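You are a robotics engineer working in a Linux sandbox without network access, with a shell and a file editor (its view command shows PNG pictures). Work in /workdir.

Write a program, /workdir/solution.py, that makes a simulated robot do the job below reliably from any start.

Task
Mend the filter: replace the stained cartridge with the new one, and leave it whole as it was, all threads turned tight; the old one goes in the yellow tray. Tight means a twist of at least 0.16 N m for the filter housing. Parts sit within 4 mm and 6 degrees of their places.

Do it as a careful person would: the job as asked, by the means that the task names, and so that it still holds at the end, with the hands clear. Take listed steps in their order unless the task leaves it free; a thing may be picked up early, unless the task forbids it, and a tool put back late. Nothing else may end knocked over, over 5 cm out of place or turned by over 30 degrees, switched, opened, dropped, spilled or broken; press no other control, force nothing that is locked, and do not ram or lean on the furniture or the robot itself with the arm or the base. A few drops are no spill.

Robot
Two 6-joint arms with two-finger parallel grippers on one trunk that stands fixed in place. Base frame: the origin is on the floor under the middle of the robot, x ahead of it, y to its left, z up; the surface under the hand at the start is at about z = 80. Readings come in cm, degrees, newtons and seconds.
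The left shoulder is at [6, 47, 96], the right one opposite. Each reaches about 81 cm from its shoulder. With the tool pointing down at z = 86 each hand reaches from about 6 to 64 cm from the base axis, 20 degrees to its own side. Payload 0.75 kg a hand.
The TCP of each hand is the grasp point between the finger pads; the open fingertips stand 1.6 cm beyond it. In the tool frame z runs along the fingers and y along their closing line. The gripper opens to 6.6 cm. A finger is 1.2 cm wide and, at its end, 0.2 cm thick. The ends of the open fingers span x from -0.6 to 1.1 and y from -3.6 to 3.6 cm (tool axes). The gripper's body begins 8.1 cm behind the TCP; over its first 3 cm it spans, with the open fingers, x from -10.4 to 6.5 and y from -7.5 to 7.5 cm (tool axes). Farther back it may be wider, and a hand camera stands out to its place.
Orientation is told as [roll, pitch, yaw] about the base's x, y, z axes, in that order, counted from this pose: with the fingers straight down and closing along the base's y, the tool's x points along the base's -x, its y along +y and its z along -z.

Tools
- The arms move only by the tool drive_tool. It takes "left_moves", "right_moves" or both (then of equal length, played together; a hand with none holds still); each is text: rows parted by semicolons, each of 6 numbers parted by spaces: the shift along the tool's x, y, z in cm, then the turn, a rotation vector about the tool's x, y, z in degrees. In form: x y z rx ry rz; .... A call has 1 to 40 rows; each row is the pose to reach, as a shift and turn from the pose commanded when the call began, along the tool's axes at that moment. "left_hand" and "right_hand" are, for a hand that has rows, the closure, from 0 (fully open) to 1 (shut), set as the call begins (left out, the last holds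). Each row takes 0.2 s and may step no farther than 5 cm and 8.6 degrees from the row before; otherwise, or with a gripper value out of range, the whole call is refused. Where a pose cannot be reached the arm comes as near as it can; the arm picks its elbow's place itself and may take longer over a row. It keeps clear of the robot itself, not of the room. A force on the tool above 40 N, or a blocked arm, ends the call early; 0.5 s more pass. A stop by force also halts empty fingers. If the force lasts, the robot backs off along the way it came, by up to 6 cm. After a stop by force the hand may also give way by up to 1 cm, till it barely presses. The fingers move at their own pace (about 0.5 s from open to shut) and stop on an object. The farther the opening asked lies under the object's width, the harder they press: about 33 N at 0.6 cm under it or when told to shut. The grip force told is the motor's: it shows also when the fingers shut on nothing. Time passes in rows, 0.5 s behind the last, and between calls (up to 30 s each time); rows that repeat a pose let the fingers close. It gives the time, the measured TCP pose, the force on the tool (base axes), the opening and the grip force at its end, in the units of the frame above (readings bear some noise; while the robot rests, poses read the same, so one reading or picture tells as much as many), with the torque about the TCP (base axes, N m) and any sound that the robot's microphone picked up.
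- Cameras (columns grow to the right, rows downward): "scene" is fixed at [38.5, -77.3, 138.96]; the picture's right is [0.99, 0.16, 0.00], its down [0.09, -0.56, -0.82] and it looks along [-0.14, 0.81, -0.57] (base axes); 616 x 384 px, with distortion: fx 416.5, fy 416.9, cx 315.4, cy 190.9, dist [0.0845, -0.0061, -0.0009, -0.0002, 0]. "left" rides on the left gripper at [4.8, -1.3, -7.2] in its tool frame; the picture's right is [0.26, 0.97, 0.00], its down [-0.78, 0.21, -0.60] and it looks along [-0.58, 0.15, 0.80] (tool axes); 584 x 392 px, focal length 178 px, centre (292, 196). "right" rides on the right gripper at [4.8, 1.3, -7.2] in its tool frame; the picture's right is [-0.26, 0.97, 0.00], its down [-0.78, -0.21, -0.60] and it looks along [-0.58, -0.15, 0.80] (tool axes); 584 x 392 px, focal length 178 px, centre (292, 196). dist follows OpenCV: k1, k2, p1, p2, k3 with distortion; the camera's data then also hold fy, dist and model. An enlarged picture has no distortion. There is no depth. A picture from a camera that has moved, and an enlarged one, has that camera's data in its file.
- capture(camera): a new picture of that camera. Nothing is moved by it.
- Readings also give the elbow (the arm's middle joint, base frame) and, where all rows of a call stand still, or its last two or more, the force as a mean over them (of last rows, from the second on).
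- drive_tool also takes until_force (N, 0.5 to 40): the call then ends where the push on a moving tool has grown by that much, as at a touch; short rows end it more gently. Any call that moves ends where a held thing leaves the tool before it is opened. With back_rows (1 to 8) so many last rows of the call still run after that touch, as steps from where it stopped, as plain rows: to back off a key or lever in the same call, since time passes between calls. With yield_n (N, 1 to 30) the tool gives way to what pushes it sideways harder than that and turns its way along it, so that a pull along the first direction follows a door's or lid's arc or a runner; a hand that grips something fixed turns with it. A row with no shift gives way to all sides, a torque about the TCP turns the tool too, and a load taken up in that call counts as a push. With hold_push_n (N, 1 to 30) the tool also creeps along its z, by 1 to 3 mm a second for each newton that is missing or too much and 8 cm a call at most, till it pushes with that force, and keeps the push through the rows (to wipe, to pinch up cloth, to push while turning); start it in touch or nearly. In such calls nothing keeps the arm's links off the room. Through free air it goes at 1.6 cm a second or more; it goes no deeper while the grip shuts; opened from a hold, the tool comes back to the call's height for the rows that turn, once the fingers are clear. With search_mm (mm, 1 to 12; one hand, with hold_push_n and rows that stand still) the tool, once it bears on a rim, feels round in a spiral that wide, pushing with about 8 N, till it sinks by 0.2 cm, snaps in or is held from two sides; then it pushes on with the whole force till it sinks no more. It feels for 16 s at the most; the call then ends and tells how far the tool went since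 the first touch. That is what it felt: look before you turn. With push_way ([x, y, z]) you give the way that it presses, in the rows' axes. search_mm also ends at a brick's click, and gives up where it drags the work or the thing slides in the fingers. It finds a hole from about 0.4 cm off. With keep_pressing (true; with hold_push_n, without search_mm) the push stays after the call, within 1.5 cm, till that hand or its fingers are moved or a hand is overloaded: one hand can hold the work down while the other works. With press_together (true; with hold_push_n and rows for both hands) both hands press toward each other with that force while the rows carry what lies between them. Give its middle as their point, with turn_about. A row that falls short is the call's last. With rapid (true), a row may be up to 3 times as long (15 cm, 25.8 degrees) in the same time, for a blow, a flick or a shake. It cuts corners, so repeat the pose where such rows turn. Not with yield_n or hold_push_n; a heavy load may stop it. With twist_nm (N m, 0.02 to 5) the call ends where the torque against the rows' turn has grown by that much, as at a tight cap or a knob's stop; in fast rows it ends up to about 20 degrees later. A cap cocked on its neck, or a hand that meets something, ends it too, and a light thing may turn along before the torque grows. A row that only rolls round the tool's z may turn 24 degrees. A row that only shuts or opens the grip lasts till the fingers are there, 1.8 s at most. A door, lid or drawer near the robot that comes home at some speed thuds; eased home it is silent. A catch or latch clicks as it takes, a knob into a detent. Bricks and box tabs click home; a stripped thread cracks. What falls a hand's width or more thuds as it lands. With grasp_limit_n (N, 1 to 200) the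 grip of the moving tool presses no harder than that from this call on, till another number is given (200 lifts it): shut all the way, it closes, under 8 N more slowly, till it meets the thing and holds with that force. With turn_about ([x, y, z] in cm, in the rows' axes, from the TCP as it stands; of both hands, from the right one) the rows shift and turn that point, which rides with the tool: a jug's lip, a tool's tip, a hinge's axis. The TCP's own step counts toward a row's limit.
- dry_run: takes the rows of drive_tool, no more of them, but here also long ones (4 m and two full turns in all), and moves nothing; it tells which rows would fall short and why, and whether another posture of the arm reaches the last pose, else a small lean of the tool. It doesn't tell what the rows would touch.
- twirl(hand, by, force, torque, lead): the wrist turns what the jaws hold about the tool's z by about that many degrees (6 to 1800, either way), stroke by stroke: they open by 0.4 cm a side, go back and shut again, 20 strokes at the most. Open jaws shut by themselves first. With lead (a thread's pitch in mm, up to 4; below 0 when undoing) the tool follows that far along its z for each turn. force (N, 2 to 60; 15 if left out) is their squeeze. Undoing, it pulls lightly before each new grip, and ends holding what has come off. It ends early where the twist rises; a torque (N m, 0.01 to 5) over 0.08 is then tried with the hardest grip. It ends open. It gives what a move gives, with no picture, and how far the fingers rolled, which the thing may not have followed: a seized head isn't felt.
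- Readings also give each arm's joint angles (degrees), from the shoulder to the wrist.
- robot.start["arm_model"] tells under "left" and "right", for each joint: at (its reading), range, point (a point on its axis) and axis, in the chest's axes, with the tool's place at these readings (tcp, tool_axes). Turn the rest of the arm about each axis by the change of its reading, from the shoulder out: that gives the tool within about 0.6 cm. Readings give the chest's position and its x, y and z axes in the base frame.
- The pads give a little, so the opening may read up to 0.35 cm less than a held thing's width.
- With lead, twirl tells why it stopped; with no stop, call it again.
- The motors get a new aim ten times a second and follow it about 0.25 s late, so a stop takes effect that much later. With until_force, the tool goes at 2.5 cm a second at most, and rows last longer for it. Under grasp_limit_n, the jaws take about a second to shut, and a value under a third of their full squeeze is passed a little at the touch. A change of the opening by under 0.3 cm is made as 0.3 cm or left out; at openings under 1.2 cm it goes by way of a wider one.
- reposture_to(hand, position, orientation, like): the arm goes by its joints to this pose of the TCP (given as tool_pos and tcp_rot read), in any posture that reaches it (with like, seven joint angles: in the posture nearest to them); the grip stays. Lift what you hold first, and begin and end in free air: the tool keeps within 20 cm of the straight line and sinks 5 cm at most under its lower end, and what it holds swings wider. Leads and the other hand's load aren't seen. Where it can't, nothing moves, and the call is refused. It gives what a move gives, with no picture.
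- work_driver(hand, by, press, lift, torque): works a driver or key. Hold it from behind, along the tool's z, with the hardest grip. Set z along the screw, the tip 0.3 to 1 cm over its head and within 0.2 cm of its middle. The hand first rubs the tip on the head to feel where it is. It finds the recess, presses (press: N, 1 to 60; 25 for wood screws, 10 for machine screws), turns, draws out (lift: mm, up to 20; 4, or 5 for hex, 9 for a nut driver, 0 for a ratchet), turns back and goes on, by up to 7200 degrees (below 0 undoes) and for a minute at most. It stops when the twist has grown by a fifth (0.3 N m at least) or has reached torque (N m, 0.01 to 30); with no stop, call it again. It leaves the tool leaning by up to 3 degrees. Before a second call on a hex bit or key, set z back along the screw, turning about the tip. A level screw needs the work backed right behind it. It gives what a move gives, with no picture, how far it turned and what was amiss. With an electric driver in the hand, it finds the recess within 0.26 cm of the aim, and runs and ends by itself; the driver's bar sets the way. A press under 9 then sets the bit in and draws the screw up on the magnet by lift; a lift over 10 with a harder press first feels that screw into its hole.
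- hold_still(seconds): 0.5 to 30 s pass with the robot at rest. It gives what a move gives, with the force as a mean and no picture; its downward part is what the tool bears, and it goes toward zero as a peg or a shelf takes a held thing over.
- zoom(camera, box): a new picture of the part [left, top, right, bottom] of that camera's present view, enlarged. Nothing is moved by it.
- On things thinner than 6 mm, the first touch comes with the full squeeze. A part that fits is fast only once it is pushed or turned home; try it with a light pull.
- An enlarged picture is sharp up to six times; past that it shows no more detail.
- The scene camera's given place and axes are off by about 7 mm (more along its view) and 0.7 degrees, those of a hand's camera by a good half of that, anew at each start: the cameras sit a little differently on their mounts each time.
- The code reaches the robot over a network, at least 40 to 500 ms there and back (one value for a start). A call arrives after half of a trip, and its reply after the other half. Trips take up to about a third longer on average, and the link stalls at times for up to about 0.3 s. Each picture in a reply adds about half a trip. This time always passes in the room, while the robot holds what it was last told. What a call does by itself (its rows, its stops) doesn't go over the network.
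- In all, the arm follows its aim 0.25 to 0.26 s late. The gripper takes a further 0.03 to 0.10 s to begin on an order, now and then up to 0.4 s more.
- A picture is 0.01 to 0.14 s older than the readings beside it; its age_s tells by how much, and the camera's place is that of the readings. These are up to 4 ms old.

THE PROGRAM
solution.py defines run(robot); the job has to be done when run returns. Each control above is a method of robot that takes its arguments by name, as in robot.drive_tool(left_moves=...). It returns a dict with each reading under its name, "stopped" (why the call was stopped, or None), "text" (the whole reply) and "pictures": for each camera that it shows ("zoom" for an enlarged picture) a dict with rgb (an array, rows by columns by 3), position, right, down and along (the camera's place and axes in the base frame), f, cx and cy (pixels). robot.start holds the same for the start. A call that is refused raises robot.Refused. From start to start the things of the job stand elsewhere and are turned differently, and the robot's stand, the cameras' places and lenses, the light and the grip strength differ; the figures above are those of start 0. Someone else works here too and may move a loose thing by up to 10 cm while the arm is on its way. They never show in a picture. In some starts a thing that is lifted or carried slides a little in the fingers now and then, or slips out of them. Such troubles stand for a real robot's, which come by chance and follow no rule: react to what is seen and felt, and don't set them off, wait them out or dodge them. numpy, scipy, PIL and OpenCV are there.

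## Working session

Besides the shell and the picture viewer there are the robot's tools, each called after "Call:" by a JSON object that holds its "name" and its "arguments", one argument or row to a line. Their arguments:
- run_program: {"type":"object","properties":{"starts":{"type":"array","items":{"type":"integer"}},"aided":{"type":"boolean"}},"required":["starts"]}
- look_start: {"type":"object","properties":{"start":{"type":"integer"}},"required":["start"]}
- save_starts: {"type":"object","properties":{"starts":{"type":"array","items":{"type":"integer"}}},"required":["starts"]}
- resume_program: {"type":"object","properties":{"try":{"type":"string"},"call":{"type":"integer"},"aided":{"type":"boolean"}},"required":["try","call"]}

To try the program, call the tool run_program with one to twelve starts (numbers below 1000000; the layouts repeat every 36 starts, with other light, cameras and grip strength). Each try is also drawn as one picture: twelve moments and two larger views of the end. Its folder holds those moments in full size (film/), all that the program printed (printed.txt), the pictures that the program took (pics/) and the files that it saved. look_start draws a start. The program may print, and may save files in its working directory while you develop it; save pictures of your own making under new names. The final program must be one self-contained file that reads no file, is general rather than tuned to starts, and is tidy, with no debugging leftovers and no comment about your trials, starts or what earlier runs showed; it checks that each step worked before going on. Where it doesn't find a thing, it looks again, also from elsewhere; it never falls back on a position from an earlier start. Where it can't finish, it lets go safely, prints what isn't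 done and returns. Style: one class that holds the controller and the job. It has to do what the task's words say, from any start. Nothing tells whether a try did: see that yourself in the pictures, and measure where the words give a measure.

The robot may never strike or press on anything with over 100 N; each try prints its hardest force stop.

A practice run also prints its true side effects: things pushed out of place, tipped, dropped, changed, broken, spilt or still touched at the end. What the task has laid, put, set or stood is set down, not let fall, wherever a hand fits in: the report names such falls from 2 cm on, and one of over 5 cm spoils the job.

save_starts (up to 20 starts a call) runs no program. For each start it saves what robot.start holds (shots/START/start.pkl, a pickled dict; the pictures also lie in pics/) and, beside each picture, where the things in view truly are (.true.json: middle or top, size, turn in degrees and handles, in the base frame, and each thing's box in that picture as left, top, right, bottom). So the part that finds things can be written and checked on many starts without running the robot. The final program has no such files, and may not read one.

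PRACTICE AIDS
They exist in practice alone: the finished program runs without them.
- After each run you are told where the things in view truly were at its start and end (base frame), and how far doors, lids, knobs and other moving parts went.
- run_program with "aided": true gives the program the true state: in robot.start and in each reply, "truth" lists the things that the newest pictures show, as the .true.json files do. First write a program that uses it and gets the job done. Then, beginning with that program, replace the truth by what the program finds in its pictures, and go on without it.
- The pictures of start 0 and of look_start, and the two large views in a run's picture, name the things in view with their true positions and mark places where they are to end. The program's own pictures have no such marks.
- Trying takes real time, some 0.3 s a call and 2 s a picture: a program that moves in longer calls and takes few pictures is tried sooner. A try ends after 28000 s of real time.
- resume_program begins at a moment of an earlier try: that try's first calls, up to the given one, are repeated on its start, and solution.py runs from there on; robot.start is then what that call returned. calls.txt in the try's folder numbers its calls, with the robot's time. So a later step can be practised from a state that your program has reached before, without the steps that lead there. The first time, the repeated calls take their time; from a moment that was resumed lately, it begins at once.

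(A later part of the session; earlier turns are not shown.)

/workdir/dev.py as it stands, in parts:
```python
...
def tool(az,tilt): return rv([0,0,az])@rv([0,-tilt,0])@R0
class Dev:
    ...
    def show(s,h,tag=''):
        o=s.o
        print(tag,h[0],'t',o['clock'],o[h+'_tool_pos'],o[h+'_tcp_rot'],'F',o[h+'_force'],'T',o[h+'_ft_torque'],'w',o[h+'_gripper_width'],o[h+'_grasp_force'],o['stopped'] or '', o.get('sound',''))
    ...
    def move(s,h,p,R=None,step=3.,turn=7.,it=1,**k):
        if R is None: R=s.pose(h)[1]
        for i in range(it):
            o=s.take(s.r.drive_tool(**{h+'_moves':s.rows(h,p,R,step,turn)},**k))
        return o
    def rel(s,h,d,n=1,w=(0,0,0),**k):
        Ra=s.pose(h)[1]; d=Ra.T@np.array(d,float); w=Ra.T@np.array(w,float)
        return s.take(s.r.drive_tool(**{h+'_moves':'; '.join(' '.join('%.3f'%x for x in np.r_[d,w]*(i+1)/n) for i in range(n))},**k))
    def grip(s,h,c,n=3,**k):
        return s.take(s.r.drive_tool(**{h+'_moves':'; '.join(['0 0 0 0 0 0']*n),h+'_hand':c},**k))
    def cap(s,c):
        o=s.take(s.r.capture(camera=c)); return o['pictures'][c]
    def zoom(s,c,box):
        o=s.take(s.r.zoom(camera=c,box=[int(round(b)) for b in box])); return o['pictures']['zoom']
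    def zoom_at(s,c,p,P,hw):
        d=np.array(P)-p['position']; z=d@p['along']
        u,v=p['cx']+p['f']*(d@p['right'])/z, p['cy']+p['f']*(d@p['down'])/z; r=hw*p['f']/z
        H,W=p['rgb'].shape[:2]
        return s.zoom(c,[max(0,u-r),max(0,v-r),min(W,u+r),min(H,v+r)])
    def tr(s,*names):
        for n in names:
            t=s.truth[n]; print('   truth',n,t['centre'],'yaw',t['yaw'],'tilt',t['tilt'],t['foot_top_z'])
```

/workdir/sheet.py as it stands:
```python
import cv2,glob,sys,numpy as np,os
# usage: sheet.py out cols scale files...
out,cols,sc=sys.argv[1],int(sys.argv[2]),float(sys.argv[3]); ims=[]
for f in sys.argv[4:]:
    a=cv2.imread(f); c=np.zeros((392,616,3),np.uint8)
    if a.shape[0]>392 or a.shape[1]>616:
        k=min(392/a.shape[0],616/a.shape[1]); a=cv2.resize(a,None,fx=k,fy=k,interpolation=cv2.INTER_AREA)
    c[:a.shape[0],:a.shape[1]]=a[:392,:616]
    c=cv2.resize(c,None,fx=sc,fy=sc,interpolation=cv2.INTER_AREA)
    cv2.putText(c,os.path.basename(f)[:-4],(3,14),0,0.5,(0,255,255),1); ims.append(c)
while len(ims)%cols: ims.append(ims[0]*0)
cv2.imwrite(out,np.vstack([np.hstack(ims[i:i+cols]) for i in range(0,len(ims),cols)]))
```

Call:
{"name": "resume_program", "arguments": {
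  "try": "004_start18",
  "call": 19,
  "aided": true
}}

```text
start 18: the program ran to its end; ended at 137 s after 18 calls; force stops 0; side effects: none; picture: runs/006_start18/film.png
truly, at the start (base frame, cm): cartridge middle [32.5, -0.1, 84.6], turned 98.0 degrees; filter housing middle [36.5, -10.0, 90.0], turned -90.0 degrees; stained cartridge middle [36.5, -10.0, 88.8], turned -90.0 degrees; scrap top [35.0, -32.5, 80.4], turned -88.0 degrees; water filter base middle [36.5, -13.8, 87.0], turned -90.0 degrees; yellow tray middle [35.0, -32.5, 81.1], turned -88.0 degrees; mug middle [54.0, -41.0, 84.7], turned -120.0 degrees; dial middle [55.0, -1.0, 84.8], turned to 0.0 degrees (shut 0.0, open 355.0); kitchen timer middle [55.0, -1.0, 81.7], turned -100.0 degrees; rice cooker heat dial middle [59.3, -23.8, 85.2], turned to 210.0 degrees (shut 210.0, open 0.0); ginger root middle [53.5, 7.0, 81.1], turned -10.0 degrees; small sauce bowl middle [54.5, -12.0, 82.5], turned -120.0 degrees; striped tea towel middle [36.1, -59.7, 80.1], its own corners [[24.8, -46.2, 80.1], [24.4, -72.0, 80.1], [46.6, -72.7, 80.3], [47.1, -46.9, 80.1]], 100% lying open; pepper mill's head middle [65.0, -5.0, 94.7], turned to 0.0 degrees (shut 0.0, open 360.0); small rice bowl middle [43.2, 29.0, 82.8], turned -100.0 degrees; rice cooker lid middle [72.3, -25.1, 101.5], turned -96.0 degrees
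truly, at the end (base frame, cm): cartridge middle [32.5, -0.1, 84.6], turned 98.0 degrees; filter housing middle [36.5, -10.0, 90.6], turned -56.0 degrees; stained cartridge middle [36.5, -10.0, 88.8], turned -90.0 degrees; scrap top [35.0, -32.5, 80.4], turned -88.0 degrees; water filter base middle [36.5, -13.8, 87.0], turned -90.0 degrees; small rice bowl middle [43.2, 29.0, 82.8], turned -100.0 degrees; ginger root middle [53.5, 7.0, 81.1], turned -10.0 degrees; yellow tray middle [35.0, -32.5, 81.1], turned -88.0 degrees; dial middle [55.0, -1.0, 84.8], turned to 0.0 degrees (shut 0.0, open 355.0); kitchen timer middle [55.0, -1.0, 81.7], turned -100.0 degrees; induction plate heat dial middle [56.4, 24.0, 83.7], turned to 210.0 degrees (shut 210.0, open 0.0); small sauce bowl middle [54.5, -12.0, 82.5], turned -120.0 degrees; rice cooker heat dial middle [59.3, -23.8, 85.2], turned to 210.0 degrees (shut 210.0, open 0.0); pepper mill's head middle [65.0, -5.0, 94.7], turned to 0.0 degrees (shut 0.0, open 360.0); mug middle [54.0, -41.0, 84.7], turned -120.0 degrees; pepper mill middle [65.0, -5.0, 86.1], turned -90.0 degrees
truly, parts that move: dial turns from 0 (shut) to 355 (open) degrees: 0 at the start, 0 to 0 on the way, 0 at the end; rice cooker heat dial turns from 210 (shut) to 0 (open) degrees: 210 at the start, 210 to 210 on the way, 210 at the end; pepper mill's head turns from 0 (shut) to 360 (open) degrees: 0 at the start, 0 to 0 on the way, 0 at the end; induction plate heat dial turns from 210 (shut) to 0 (open) degrees: 210 at the start, 210 to 210 on the way, 210 at the end
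 r t 120.8 [36.37, -9.76, 97.57] [0.7, 0.0, 176.1] F [0.9, -1.2, -1.2] T [0.01, -0.05, 0.01] w 6.6 0.1  
 r t 123.3 [36.33, -9.61, 97.26] [-0.2, 0.1, 0.6] F [1.6, 0.7, 0.1] T [0.03, -0.01, 0.03] w 6.6 0.1  
 l t 126.1 [29.99, 9.96, 97.92] [-5.1, -53.8, -49.6] F [0.0, -0.1, 1.2] T [0.04, -0.01, 0.01] w 6.6 0.0  
 r t 129.9 [36.49, -9.72, 97.31] [-0.3, 0.1, 59.2] F [2.7, 2.9, 2.9] T [-0.17, 0.14, -0.05] w 4.1 30.9  
 r t 131.3 [36.31, -9.96, 98.44] [-0.2, 1.1, 59.6] F [-0.2, -0.2, -3.4] T [0.02, -0.05, -0.04] w 4.1 30.8  
   truth filter housing [36.4, -10.2, 91.8] yaw -34.0 tilt 1 [84.7, 98.9]
   truth stained cartridge [36.5, -10.0, 88.8] yaw -90.0 tilt 0 [84.2, 93.4]
 r t 134.6 [36.13, -10.15, 109.65] [-0.4, -0.4, 59.7] F [1.1, 1.8, 2.3] T [-0.06, 0.02, 0.01] w 0.0 21.6 stopped in row 10 (right hand): the held thing left the tool; the commanded pose is now the measured one 
   truth filter housing [36.5, -10.0, 90.6] yaw -56.0 tilt 0 [83.6, 97.6]
   truth stained cartridge [36.5, -10.0, 88.8] yaw -90.0 tilt 0 [84.2, 93.4]
 r t 137.0 [29.96, -21.78, 107.96] [-0.4, -0.4, 59.5] F [1.7, 2.8, 1.4] T [-0.07, 0.01, -0.04] w 0.0 22.1  
   truth filter housing [36.5, -10.0, 90.6] yaw -56.0 tilt 0 [83.6, 97.6]
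   truth stained cartridge [36.5, -10.0, 88.8] yaw -90.0 tilt 0 [84.2, 93.4]
```

```bash
cd /workdir; ls runs/006_start18/pics/*.png; python3 sheet.py pics/s.png 3 1 $(ls runs/006_start18/pics/*.png | tail -10 | head -6)
```

```text
runs/006_start18/pics/027_scene.png
runs/006_start18/pics/032_left.png
runs/006_start18/pics/033_zoom.png
runs/006_start18/pics/037_zoom.png
runs/006_start18/pics/040_right.png
runs/006_start18/pics/041_zoom.png
runs/006_start18/pics/042_zoom.png
runs/006_start18/pics/043_scene.png
runs/006_start18/pics/044_zoom.png
runs/006_start18/pics/046_right.png
runs/006_start18/pics/047_zoom.png
```

View /workdir/pics/s.png

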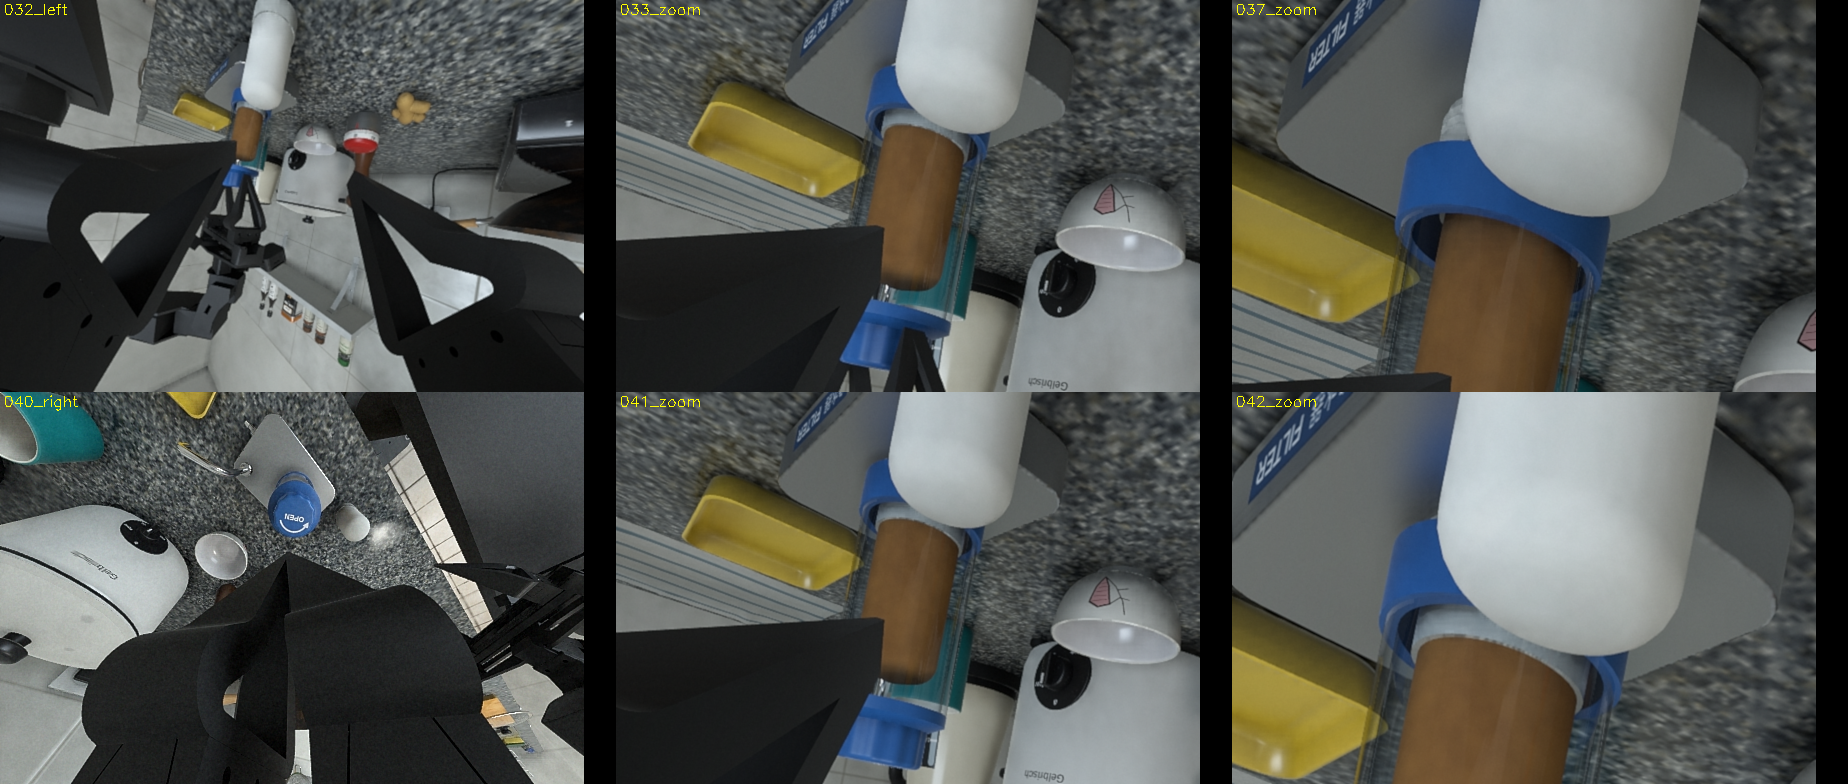

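```bash
cd /workdir; tail -20 runs/006_start18/calls.txt | cut -c1-100; cat > solution.py <<'E'
import sys; sys.path.insert(0,'/workdir')
from dev import *
def run(robot):
    d=Dev(robot); h='right'
    d.grip(h,0); d.show(h)
    H=np.array([36.5,-10,90])
    d.move('left',[30,25,108],tool(0,0)); d.show('left')
    d.move(h,[36.4,-9.8,103],tool(0,0),turn=20,it=2); d.show(h)
    d.move(h,[36.4,-9.8,97.2],tool(0,0),step=1); d.show(h)
    d.grip(h,1,4); d.show(h)
    for i in range(6):
        o=d.rel(h,[0,0,2.2],2); d.show(h); d.cap(h); d.tr('filter housing')
        if o['stopped']: print(o['text']); return
    p=d.cap('scene'); d.zoom_at('scene',p,[H[0],H[1],86],6)
    d.move(h,[29,-22,108]); d.show(h); d.cap(h); d.zoom_at('scene',p,[H[0],H[1],86],6);d.tr('filter housing','stained cartridge')
E
```

```text
18 119.5 s twirl
19 119.6 s capture
20 120.8 s drive_tool
21 123.3 s drive_tool
22 126.1 s drive_tool
23 126.2 s capture
24 126.4 s zoom
25 128.1 s drive_tool
26 129.9 s drive_tool
27 131.3 s drive_tool
28 131.4 s zoom
29 134.6 s drive_tool
30 134.7 s capture
31 134.8 s zoom
32 135.0 s zoom
33 135.2 s capture
34 135.3 s zoom
35 137.0 s drive_tool
36 137.1 s capture
37 137.3 s zoom
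```

Call:
{"name": "resume_program", "arguments": {
  "try": "006_start18",
  "call": 33,
  "aided": true
}}

```text
start 18: the program crashed; ended at 138 s after 3 calls; force stops 0; side effects: none; picture: runs/007_start18/film.png
truly, at the start (base frame, cm): cartridge middle [32.5, -0.1, 84.6], turned 98.0 degrees; filter housing middle [36.5, -10.0, 90.0], turned -90.0 degrees; stained cartridge middle [36.5, -10.0, 88.8], turned -90.0 degrees; scrap top [35.0, -32.5, 80.4], turned -88.0 degrees; water filter base middle [36.5, -13.8, 87.0], turned -90.0 degrees; yellow tray middle [35.0, -32.5, 81.1], turned -88.0 degrees; mug middle [54.0, -41.0, 84.7], turned -120.0 degrees; dial middle [55.0, -1.0, 84.8], turned to 0.0 degrees (shut 0.0, open 355.0); kitchen timer middle [55.0, -1.0, 81.7], turned -100.0 degrees; rice cooker heat dial middle [59.3, -23.8, 85.2], turned to 210.0 degrees (shut 210.0, open 0.0); ginger root middle [53.5, 7.0, 81.1], turned -10.0 degrees; small sauce bowl middle [54.5, -12.0, 82.5], turned -120.0 degrees; striped tea towel middle [36.1, -59.7, 80.1], its own corners [[24.8, -46.2, 80.1], [24.4, -72.0, 80.1], [46.6, -72.7, 80.3], [47.1, -46.9, 80.1]], 100% lying open; pepper mill's head middle [65.0, -5.0, 94.7], turned to 0.0 degrees (shut 0.0, open 360.0); small rice bowl middle [43.2, 29.0, 82.8], turned -100.0 degrees; rice cooker lid middle [72.3, -25.1, 101.5], turned -96.0 degrees
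truly, at the end (base frame, cm): cartridge middle [32.5, -0.1, 84.6], turned 98.0 degrees; filter housing middle [36.5, -10.0, 90.6], turned -38.0 degrees; stained cartridge middle [36.5, -10.0, 88.8], turned -90.0 degrees; scrap top [35.0, -32.5, 80.4], turned -88.0 degrees; water filter base middle [36.5, -13.8, 87.0], turned -90.0 degrees; small sauce bowl middle [54.5, -12.0, 82.5], turned -120.0 degrees; dial middle [55.0, -1.0, 84.8], turned to 0.0 degrees (shut 0.0, open 355.0); small rice bowl middle [43.2, 29.0, 82.8], turned -100.0 degrees; kitchen timer middle [55.0, -1.0, 81.7], turned -100.0 degrees; pepper mill's head middle [65.0, -5.0, 94.7], turned to 0.0 degrees (shut 0.0, open 360.0); yellow tray middle [35.0, -32.5, 81.1], turned -88.0 degrees; rice cooker heat dial middle [59.3, -23.8, 85.2], turned to 210.0 degrees (shut 210.0, open 0.0); ginger root middle [53.5, 7.0, 81.1], turned -10.0 degrees; pepper mill middle [65.0, -5.0, 86.1], turned -90.0 degrees; induction plate heat dial middle [56.4, 24.0, 83.7], turned to 210.0 degrees (shut 210.0, open 0.0); rice cooker lid middle [72.3, -25.1, 101.5], turned -96.0 degrees
truly, parts that move: dial turns from 0 (shut) to 355 (open) degrees: 0 at the start, 0 to 0 on the way, 0 at the end; rice cooker heat dial turns from 210 (shut) to 0 (open) degrees: 210 at the start, 210 to 210 on the way, 210 at the end; pepper mill's head turns from 0 (shut) to 360 (open) degrees: 0 at the start, 0 to 0 on the way, 0 at the end; induction plate heat dial turns from 210 (shut) to 0 (open) degrees: 210 at the start, 210 to 210 on the way, 210 at the end
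 r t 135.1 [36.26, -9.98, 102.32] [-0.2, 1.1, 59.7] F [0.7, -1.4, -1.1] T [-0.03, -0.02, -0.01] w 6.6 0.1  
 l t 138.0 [29.75, 25.01, 107.89] [-0.3, 0.1, -0.9] F [-1.6, 2.1, -1.5] T [-0.02, 0.0, -0.05] w 6.6 0.1  
Traceback (most recent call last):
  File "solution.py", line 8, in run
    d.move(h,[36.4,-9.8,103],tool(0,0),turn=20,it=2); d.show(h)
    ~~~~~~^^^^^^^^^^^^^^^^^^^^^^^^^^^^^^^^^^^^^^^^^^
  File "/workdir/dev.py", line 28, in move
    o=s.take(s.r.drive_tool(**{h+'_moves':s.rows(h,p,R,step,turn)},**k))
             ~~~~~~~~~~~~~~^^^^^^^^^^^^^^^^^^^^^^^^^^^^^^^^^^^^^^^^^^^^
Refused: row 1 steps farther than a row can; nothing moved
```

```bash
cd /workdir; sed -i 's/,turn=20,it=2/,it=2/' solution.py
```

```text
(no output)
```

Call:
{"name": "resume_program", "arguments": {
  "try": "006_start18",
  "call": 33,
  "aided": true
}}

```text
start 18: the program ran to its end; ended at 154 s after 23 calls; force stops 0; side effects: wf housing is still touched; picture: runs/008_start18/film.png
truly, at the start (base frame, cm): cartridge middle [32.5, -0.1, 84.6], turned 98.0 degrees; filter housing middle [36.5, -10.0, 90.0], turned -90.0 degrees; stained cartridge middle [36.5, -10.0, 88.8], turned -90.0 degrees; scrap top [35.0, -32.5, 80.4], turned -88.0 degrees; water filter base middle [36.5, -13.8, 87.0], turned -90.0 degrees; yellow tray middle [35.0, -32.5, 81.1], turned -88.0 degrees; mug middle [54.0, -41.0, 84.7], turned -120.0 degrees; dial middle [55.0, -1.0, 84.8], turned to 0.0 degrees (shut 0.0, open 355.0); kitchen timer middle [55.0, -1.0, 81.7], turned -100.0 degrees; rice cooker heat dial middle [59.3, -23.8, 85.2], turned to 210.0 degrees (shut 210.0, open 0.0); ginger root middle [53.5, 7.0, 81.1], turned -10.0 degrees; small sauce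 bowl middle [54.5, -12.0, 82.5], turned -120.0 degrees; striped tea towel middle [36.1, -59.7, 80.1], its own corners [[24.8, -46.2, 80.1], [24.4, -72.0, 80.1], [46.6, -72.7, 80.3], [47.1, -46.9, 80.1]], 100% lying open; pepper mill's head middle [65.0, -5.0, 94.7], turned to 0.0 degrees (shut 0.0, open 360.0); small rice bowl middle [43.2, 29.0, 82.8], turned -100.0 degrees; rice cooker lid middle [72.3, -25.1, 101.5], turned -96.0 degrees
truly, at the end (base frame, cm): cartridge middle [32.5, -0.1, 84.6], turned 98.0 degrees; filter housing middle [29.3, -21.8, 100.8], turned -38.0 degrees; stained cartridge middle [36.2, -10.3, 88.8], turned -89.0 degrees; scrap top [35.0, -32.5, 80.4], turned -88.0 degrees; water filter base middle [36.3, -14.1, 87.0], turned -89.0 degrees; small rice bowl middle [43.2, 29.0, 82.8], turned -100.0 degrees; yellow tray middle [35.0, -32.5, 81.1], turned -88.0 degrees; induction plate heat dial middle [56.4, 24.0, 83.7], turned to 210.0 degrees (shut 210.0, open 0.0); small sauce bowl middle [54.5, -12.0, 82.5], turned -120.0 degrees; rice cooker heat dial middle [59.3, -23.8, 85.2], turned to 210.0 degrees (shut 210.0, open 0.0); mug middle [54.0, -41.0, 84.7], turned -120.0 degrees; ginger root middle [53.5, 7.0, 81.1], turned -10.0 degrees; dial middle [55.0, -1.0, 84.8], turned to 0.0 degrees (shut 0.0, open 355.0); pepper mill's head middle [65.0, -5.0, 94.7], turned to 0.0 degrees (shut 0.0, open 360.0); kitchen timer middle [55.0, -1.0, 81.7], turned -100.0 degrees; rice cooker lid middle [72.3, -25.1, 101.5], turned -96.0 degrees
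truly, parts that move: dial turns from 0 (shut) to 355 (open) degrees: 0 at the start, 0 to 0 on the way, 0 at the end; rice cooker heat dial turns from 210 (shut) to 0 (open) degrees: 210 at the start, 210 to 210 on the way, 210 at the end; pepper mill's head turns from 0 (shut) to 360 (open) degrees: 0 at the start, 0 to 0 on the way, 0 at the end; induction plate heat dial turns from 210 (shut) to 0 (open) degrees: 210 at the start, 210 to 210 on the way, 210 at the end
 r t 135.1 [36.26, -9.98, 102.32] [-0.2, 1.1, 59.7] F [0.7, -1.4, -1.1] T [-0.03, -0.02, -0.01] w 6.6 0.1  
 l t 138.0 [29.75, 25.01, 107.89] [-0.3, 0.1, -0.9] F [-1.6, 2.1, -1.5] T [-0.02, 0.0, -0.05] w 6.6 0.1  
 r t 141.2 [36.37, -9.63, 102.67] [0.0, 0.0, -0.1] F [1.5, 3.1, -0.2] T [-0.04, 0.01, 0.03] w 6.6 0.1  
 r t 143.0 [36.46, -9.59, 97.59] [0.3, -0.2, -0.1] F [2.4, 3.6, 0.8] T [0.0, 0.02, 0.01] w 6.6 0.0  
 r t 144.6 [36.49, -9.78, 97.58] [0.1, 0.0, -0.3] F [2.1, 3.4, 2.8] T [-0.32, 0.12, -0.01] w 4.05 31.2  
 r t 145.6 [36.32, -9.96, 98.77] [-0.6, 0.7, -0.3] F [-0.5, -0.2, -3.4] T [0.06, 0.02, -0.03] w 4.08 31.2  
   truth filter housing [36.3, -10.2, 91.8] yaw -37.0 tilt 0 [84.8, 98.8]
 r t 146.8 [36.35, -9.95, 100.99] [-0.6, 0.7, -0.2] F [-0.3, -0.3, -2.6] T [0.07, 0.04, -0.04] w 4.08 31.3  
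   truth filter housing [36.3, -10.2, 94.0] yaw -37.0 tilt 0 [87.0, 101.0]
 r t 148.0 [36.34, -9.94, 103.54] [-0.2, 0.4, -0.2] F [-1.5, -1.1, -3.4] T [0.05, 0.02, -0.03] w 4.08 31.4  
   truth filter housing [36.4, -10.1, 96.6] yaw -37.0 tilt 1 [89.6, 103.6]
 r t 149.2 [36.21, -10.1, 106.38] [0.3, -0.1, -0.2] F [-2.8, -3.7, -4.3] T [0.07, 0.01, 0.01] w 4.08 30.8  
   truth filter housing [36.3, -10.2, 99.4] yaw -37.0 tilt 1 [92.3, 106.5]
 r t 150.4 [36.23, -10.09, 108.74] [0.5, -0.2, -0.2] F [-4.4, -5.0, -4.8] T [0.04, 0.01, 0.0] w 4.08 31.1  
   truth filter housing [36.4, -10.2, 101.8] yaw -38.0 tilt 2 [94.7, 108.9]
 r t 151.5 [36.27, -10.06, 111.03] [0.6, -0.3, -0.2] F [-3.8, -4.6, -5.3] T [0.04, -0.02, 0.03] w 4.08 31.0  
   truth filter housing [36.4, -10.1, 104.1] yaw -38.0 tilt 2 [97.0, 111.2]
 r t 153.6 [29.13, -21.63, 107.95] [0.6, -0.3, -0.4] F [2.1, 3.4, 0.1] T [-0.03, 0.01, -0.05] w 4.08 30.6  
   truth filter housing [29.3, -21.8, 100.8] yaw -38.0 tilt 2 [93.7, 107.9]
   truth stained cartridge [36.2, -10.3, 88.8] yaw -89.0 tilt 0 [84.2, 93.4]
```

```bash
cd /workdir; ls runs/008_start18/pics/*.png | xargs -n1 basename | tr '\n' ' '; python3 sheet.py pics/s.png 3 1 $(ls runs/008_start18/pics/*.png | tail -6)
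```

```text
045_scene.png 054_right.png 056_right.png 058_right.png 061_right.png 063_right.png 065_right.png 066_scene.png 067_zoom.png 069_right.png 070_zoom.png 
```

View /workdir/pics/s.png

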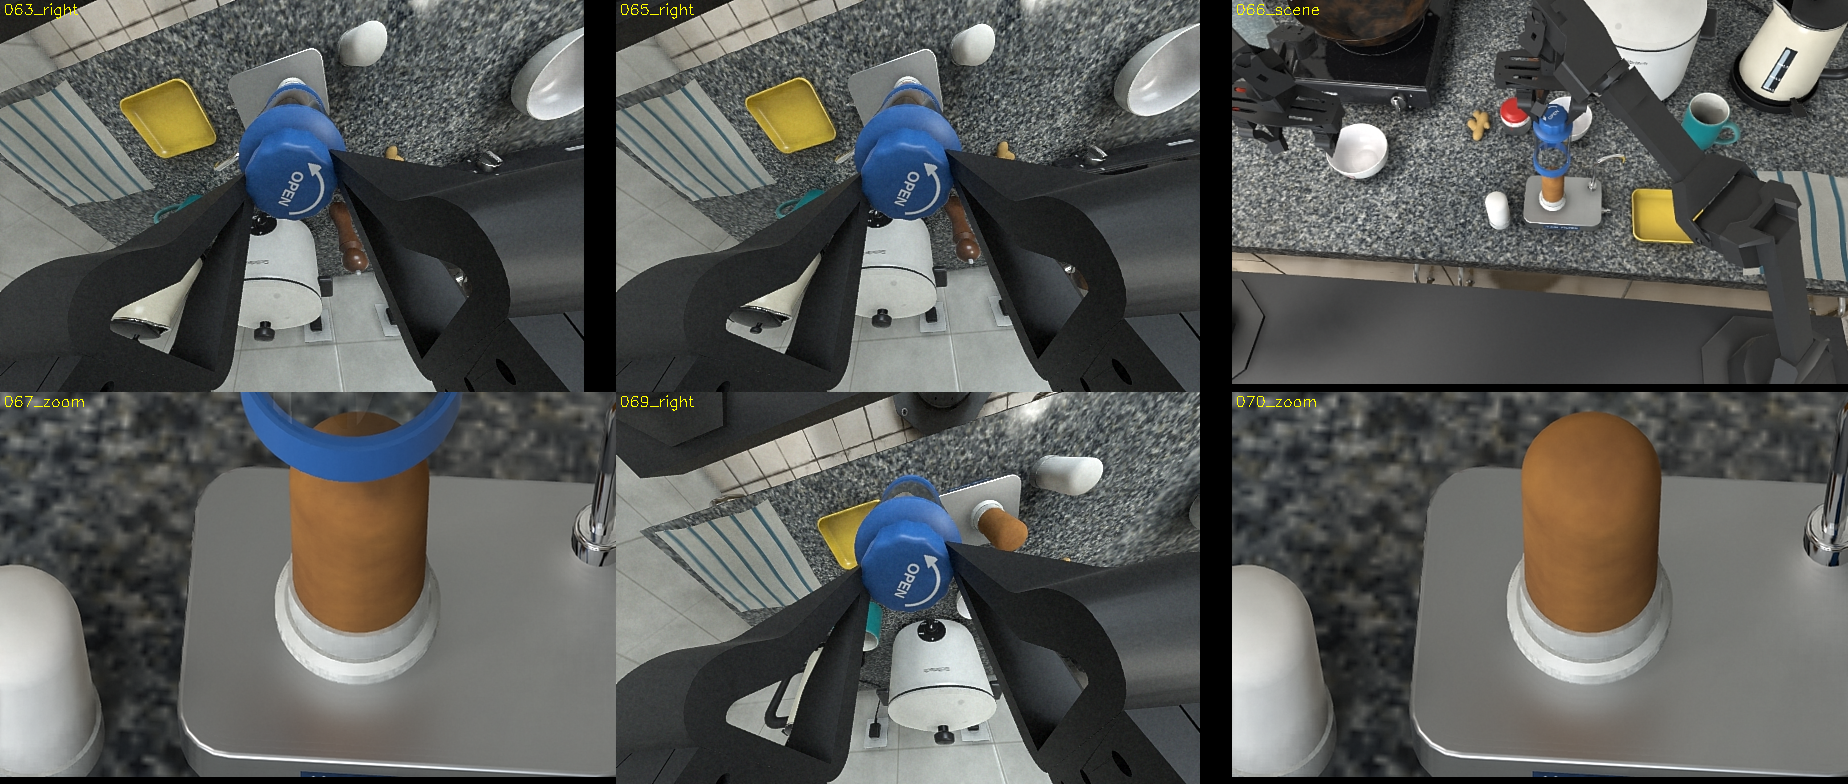

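```bash
cd /workdir; tail -3 runs/008_start18/calls.txt; cat > solution.py <<'E'
import sys; sys.path.insert(0,'/workdir')
from dev import *
def run(robot):
    d=Dev(robot); h='right'
    d.move(h,[29,-30,110]); d.move(h,[46,-29,110]); d.move(h,[46,-29,97]); d.show(h)
    for i in range(5):
        o=d.rel(h,[0,0,-1],2); d.show(h); d.cap(h); d.tr('filter housing')
        if d.truth['filter housing']['foot_top_z'][0]<80.05: break
    d.grip(h,0); d.rel(h,[0,0,8],4)
    H=np.array(d.truth['stained cartridge']['centre'])
    d.move(h,[H[0],H[1]+.3,100],it=2); d.cap(h)
    d.move(h,[H[0],H[1]+.3,90.5],step=1); d.show(h); d.cap(h)
    d.grip(h,1,4); d.show(h)
    for i in range(6):
        o=d.rel(h,[0,0,0.8],2); d.show(h); d.cap(h); d.tr('stained cartridge','water filter base')
        if o['stopped']: print(o['text']); return
    d.rel(h,[0,0,6],3)
    p=d.cap('scene'); d.zoom_at('scene',p,[H[0],H[1],86],6)
    d.move('left',[30,10,98],tool(-80,60)); p=d.cap('left'); d.zoom_at('left',p,[H[0],H[1],85],5); d.zoom_at('left',p,[H[0],H[1],95],7)
E
```

```text
54 153.6 s drive_tool
55 153.7 s capture
56 153.9 s zoom
```

Call:
{"name": "resume_program", "arguments": {
  "try": "008_start18",
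  "call": 56,
  "aided": true
}}

```text
start 18: the program ran to its end; ended at 186 s after 36 calls; force stops 0; side effects: wf old is still touched; picture: runs/009_start18/film.png
truly, at the start (base frame, cm): cartridge middle [32.5, -0.1, 84.6], turned 98.0 degrees; filter housing middle [36.5, -10.0, 90.0], turned -90.0 degrees; stained cartridge middle [36.5, -10.0, 88.8], turned -90.0 degrees; scrap top [35.0, -32.5, 80.4], turned -88.0 degrees; water filter base middle [36.5, -13.8, 87.0], turned -90.0 degrees; yellow tray middle [35.0, -32.5, 81.1], turned -88.0 degrees; mug middle [54.0, -41.0, 84.7], turned -120.0 degrees; dial middle [55.0, -1.0, 84.8], turned to 0.0 degrees (shut 0.0, open 355.0); kitchen timer middle [55.0, -1.0, 81.7], turned -100.0 degrees; rice cooker heat dial middle [59.3, -23.8, 85.2], turned to 210.0 degrees (shut 210.0, open 0.0); ginger root middle [53.5, 7.0, 81.1], turned -10.0 degrees; small sauce bowl middle [54.5, -12.0, 82.5], turned -120.0 degrees; striped tea towel middle [36.1, -59.7, 80.1], its own corners [[24.8, -46.2, 80.1], [24.4, -72.0, 80.1], [46.6, -72.7, 80.3], [47.1, -46.9, 80.1]], 100% lying open; pepper mill's head middle [65.0, -5.0, 94.7], turned to 0.0 degrees (shut 0.0, open 360.0); small rice bowl middle [43.2, 29.0, 82.8], turned -100.0 degrees; rice cooker lid middle [72.3, -25.1, 101.5], turned -96.0 degrees
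truly, at the end (base frame, cm): cartridge middle [32.5, -0.1, 84.6], turned 98.0 degrees; filter housing middle [46.4, -28.5, 87.0], turned -43.0 degrees; stained cartridge middle [35.8, -10.4, 97.8], turned -89.0 degrees; scrap top [35.0, -32.5, 80.4], turned -88.0 degrees; water filter base middle [36.3, -14.1, 87.0], turned -89.0 degrees; small sauce bowl middle [54.5, -12.0, 82.5], turned -120.0 degrees; dial middle [55.0, -1.0, 84.8], turned to 0.0 degrees (shut 0.0, open 355.0); kitchen timer middle [55.0, -1.0, 81.7], turned -100.0 degrees; small rice bowl middle [43.2, 29.0, 82.8], turned -100.0 degrees; yellow tray middle [35.0, -32.5, 81.1], turned -88.0 degrees; ginger root middle [53.5, 7.0, 81.1], turned -10.0 degrees; pepper mill's head middle [65.0, -5.0, 94.7], turned to 0.0 degrees (shut 0.0, open 360.0); rice cooker heat dial middle [59.3, -23.8, 85.2], turned to 210.0 degrees (shut 210.0, open 0.0); pepper mill middle [65.0, -5.0, 86.1], turned -90.0 degrees; induction plate heat dial middle [56.4, 24.0, 83.7], turned to 210.0 degrees (shut 210.0, open 0.0); mug middle [54.0, -41.0, 84.7], turned -120.0 degrees
truly, parts that move: dial turns from 0 (shut) to 355 (open) degrees: 0 at the start, 0 to 0 on the way, 0 at the end; rice cooker heat dial turns from 210 (shut) to 0 (open) degrees: 210 at the start, 210 to 210 on the way, 210 at the end; pepper mill's head turns from 0 (shut) to 360 (open) degrees: 0 at the start, 0 to 0 on the way, 0 at the end; induction plate heat dial turns from 210 (shut) to 0 (open) degrees: 210 at the start, 210 to 210 on the way, 210 at the end; kettle lid turns from 0 (shut) to 82 (open) degrees: -0 at the start, -0 to -0 on the way, -0 at the end
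 r t 158.6 [46.45, -28.82, 97.72] [1.2, -0.5, -0.4] F [0.3, 1.0, 0.3] T [-0.02, 0.01, -0.02] w 4.0 30.8  
 r t 159.6 [46.42, -28.84, 96.66] [1.2, -0.5, -0.5] F [0.1, 0.9, 0.8] T [-0.05, 0.03, -0.06] w 4.0 30.9  
   truth filter housing [46.3, -28.7, 88.3] yaw -42.0 tilt 2 [81.2, 95.5]
 r t 160.8 [46.47, -28.84, 95.71] [1.2, -0.6, -0.5] F [0.8, 0.4, 0.3] T [-0.03, 0.01, -0.05] w 4.0 31.1  
   truth filter housing [46.4, -28.7, 87.4] yaw -42.0 tilt 2 [80.3, 94.5]
 r t 162.0 [46.7, -28.75, 95.34] [1.5, -1.4, -0.4] F [1.3, 1.8, 10.9] T [-0.3, 0.14, -0.05] w 4.0 31.3  
   truth filter housing [46.5, -28.7, 87.1] yaw -43.0 tilt 1 [80.0, 94.2]
 r t 171.6 [36.33, -9.89, 91.01] [1.0, 0.2, -0.6] F [0.3, 0.9, 1.1] T [-0.03, 0.02, -0.02] w 6.6 0.1  
 r t 173.4 [36.29, -9.9, 90.91] [0.9, 0.4, -0.7] F [0.3, -1.4, 4.6] T [0.07, 0.07, 0.02] w 4.0 31.2  
 r t 174.4 [36.26, -9.99, 90.96] [0.6, 0.6, -0.6] F [0.1, -1.2, -3.8] T [0.23, -0.25, 0.0] w 4.0 31.2  
   truth stained cartridge [36.2, -10.2, 88.9] yaw -89.0 tilt 1 [84.2, 93.5]
   truth water filter base [36.3, -14.1, 87.0] yaw -89.0 tilt 0 [80.0, 94.1]
 r t 175.6 [36.27, -9.97, 91.41] [0.4, 0.8, -0.7] F [1.1, 1.8, -3.6] T [0.28, -0.23, 0.0] w 4.0 30.7  
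   truth stained cartridge [36.2, -10.2, 89.3] yaw -89.0 tilt 1 [84.6, 94.0]
   truth water filter base [36.3, -14.1, 87.0] yaw -89.0 tilt 0 [80.0, 94.1]
 r t 176.7 [36.28, -9.93, 91.93] [0.1, 1.0, -0.7] F [2.9, 1.7, -4.3] T [0.3, -0.24, 0.03] w 4.0 30.4  
   truth stained cartridge [36.2, -10.2, 89.8] yaw -89.0 tilt 2 [85.2, 94.5]
   truth water filter base [36.3, -14.1, 87.0] yaw -89.0 tilt 0 [80.0, 94.1]
 r t 177.9 [36.14, -10.09, 92.38] [-0.6, 1.5, -0.7] F [0.4, 0.3, -3.3] T [0.11, -0.09, 0.03] w 4.0 31.7  
   truth stained cartridge [36.0, -10.4, 90.3] yaw -89.0 tilt 2 [85.6, 95.0]
   truth water filter base [36.3, -14.1, 87.0] yaw -89.0 tilt 0 [80.0, 94.1]
 r t 179.2 [35.99, -10.13, 92.94] [-0.8, 2.0, -0.7] F [0.8, 0.0, -3.7] T [0.04, -0.08, 0.02] w 4.0 31.1  
   truth stained cartridge [35.9, -10.4, 90.9] yaw -89.0 tilt 3 [86.1, 95.6]
   truth water filter base [36.3, -14.1, 87.0] yaw -89.0 tilt 0 [80.0, 94.1]
 r t 180.3 [35.95, -10.16, 93.7] [-0.9, 2.1, -0.7] F [0.5, 0.1, -2.9] T [0.04, -0.03, 0.04] w 4.0 30.5  
   truth stained cartridge [35.8, -10.4, 91.7] yaw -89.0 tilt 3 [86.9, 96.4]
   truth water filter base [36.3, -14.1, 87.0] yaw -89.0 tilt 0 [80.0, 94.1]
```

```bash
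cd /workdir; ls runs/009_start18/pics/*.png | xargs -n1 basename | tr '\n' ' '; python3 sheet.py pics/s.png 3 1 $(ls runs/009_start18/pics/*.png | tail -6)
```

```text
071_zoom.png 077_right.png 079_right.png 081_right.png 087_right.png 089_right.png 092_right.png 095_right.png 097_right.png 099_right.png 101_right.png 103_right.png 105_scene.png 106_zoom.png 108_left.png 109_zoom.png 110_zoom.png 
```

View /workdir/pics/s.png

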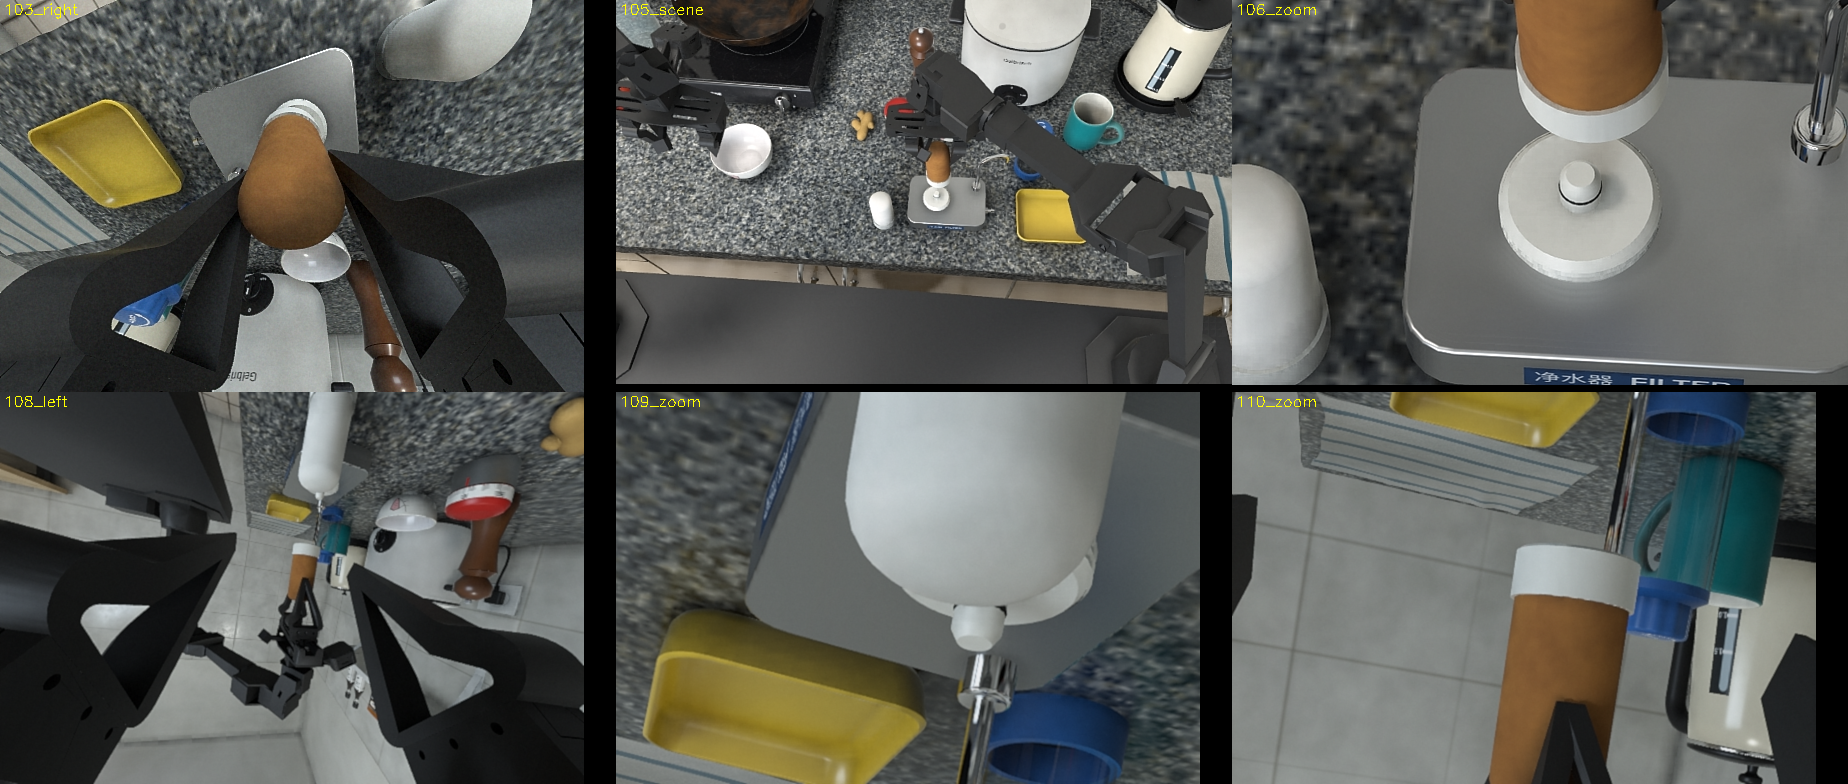

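```bash
cd /workdir; cat > solution.py <<'E'
import sys; sys.path.insert(0,'/workdir')
from dev import *
def run(robot):
    d=Dev(robot); log=[]
    H=np.array(d.truth['filter housing']['centre'])
    def rec(c,p): log.append(dict(cam=c,pic=p,o={k:v for k,v in d.o.items() if k not in('pictures','truth')},truth=dict(d.truth)))
    for c in ('scene','left','right'): rec(c,robot.start['pictures'][c])
    home={'left':[30,38,108],'right':[30,-38,108]}
    for h in home: d.move(h,home[h],tool(0,0))
    p=d.cap('scene'); rec('scene',p)
    for dy,hw in ((0,30),(-15,16),(15,16)):
        rec('zscene',d.zoom_at('scene',p,[H[0]+5,H[1]+dy,80],hw))
    for h,sg in (('right',1),('left',-1)):
        sh=np.array([6,-47*sg]); v=H[:2]-sh; az=np.degrees(np.arctan2(v[1],v[0])); r=np.linalg.norm(v)
        t0=30 if r<59 else 50
        sw=50 if r<59 else 25
        for back,z,a,t in ((8,106,0,t0),(3,102,0,t0),(0,101,0,t0),(0,101,-sw,t0),(0,101,0,t0),(0,101,sw,t0),(0,101,0,t0+15),(7,100,0,t0+15),(0,108,0,t0+15),(14,103,0,0),(14,103,-90*sg,0)):
            P=np.r_[H[:2]-v/r*back,z]
            d.move(h,P,tool(az+a,t)); d.show(h); rec(h,d.cap(h))
            if (back,z,a)in((3,102,0),(7,100,0)): rec('z'+h,d.zoom(h,[180,40,400,240]))
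        d.move(h,home[h],tool(0,0))
    pickle.dump(log,open('log.pkl','wb'))
E
```

```text
(no output)
```

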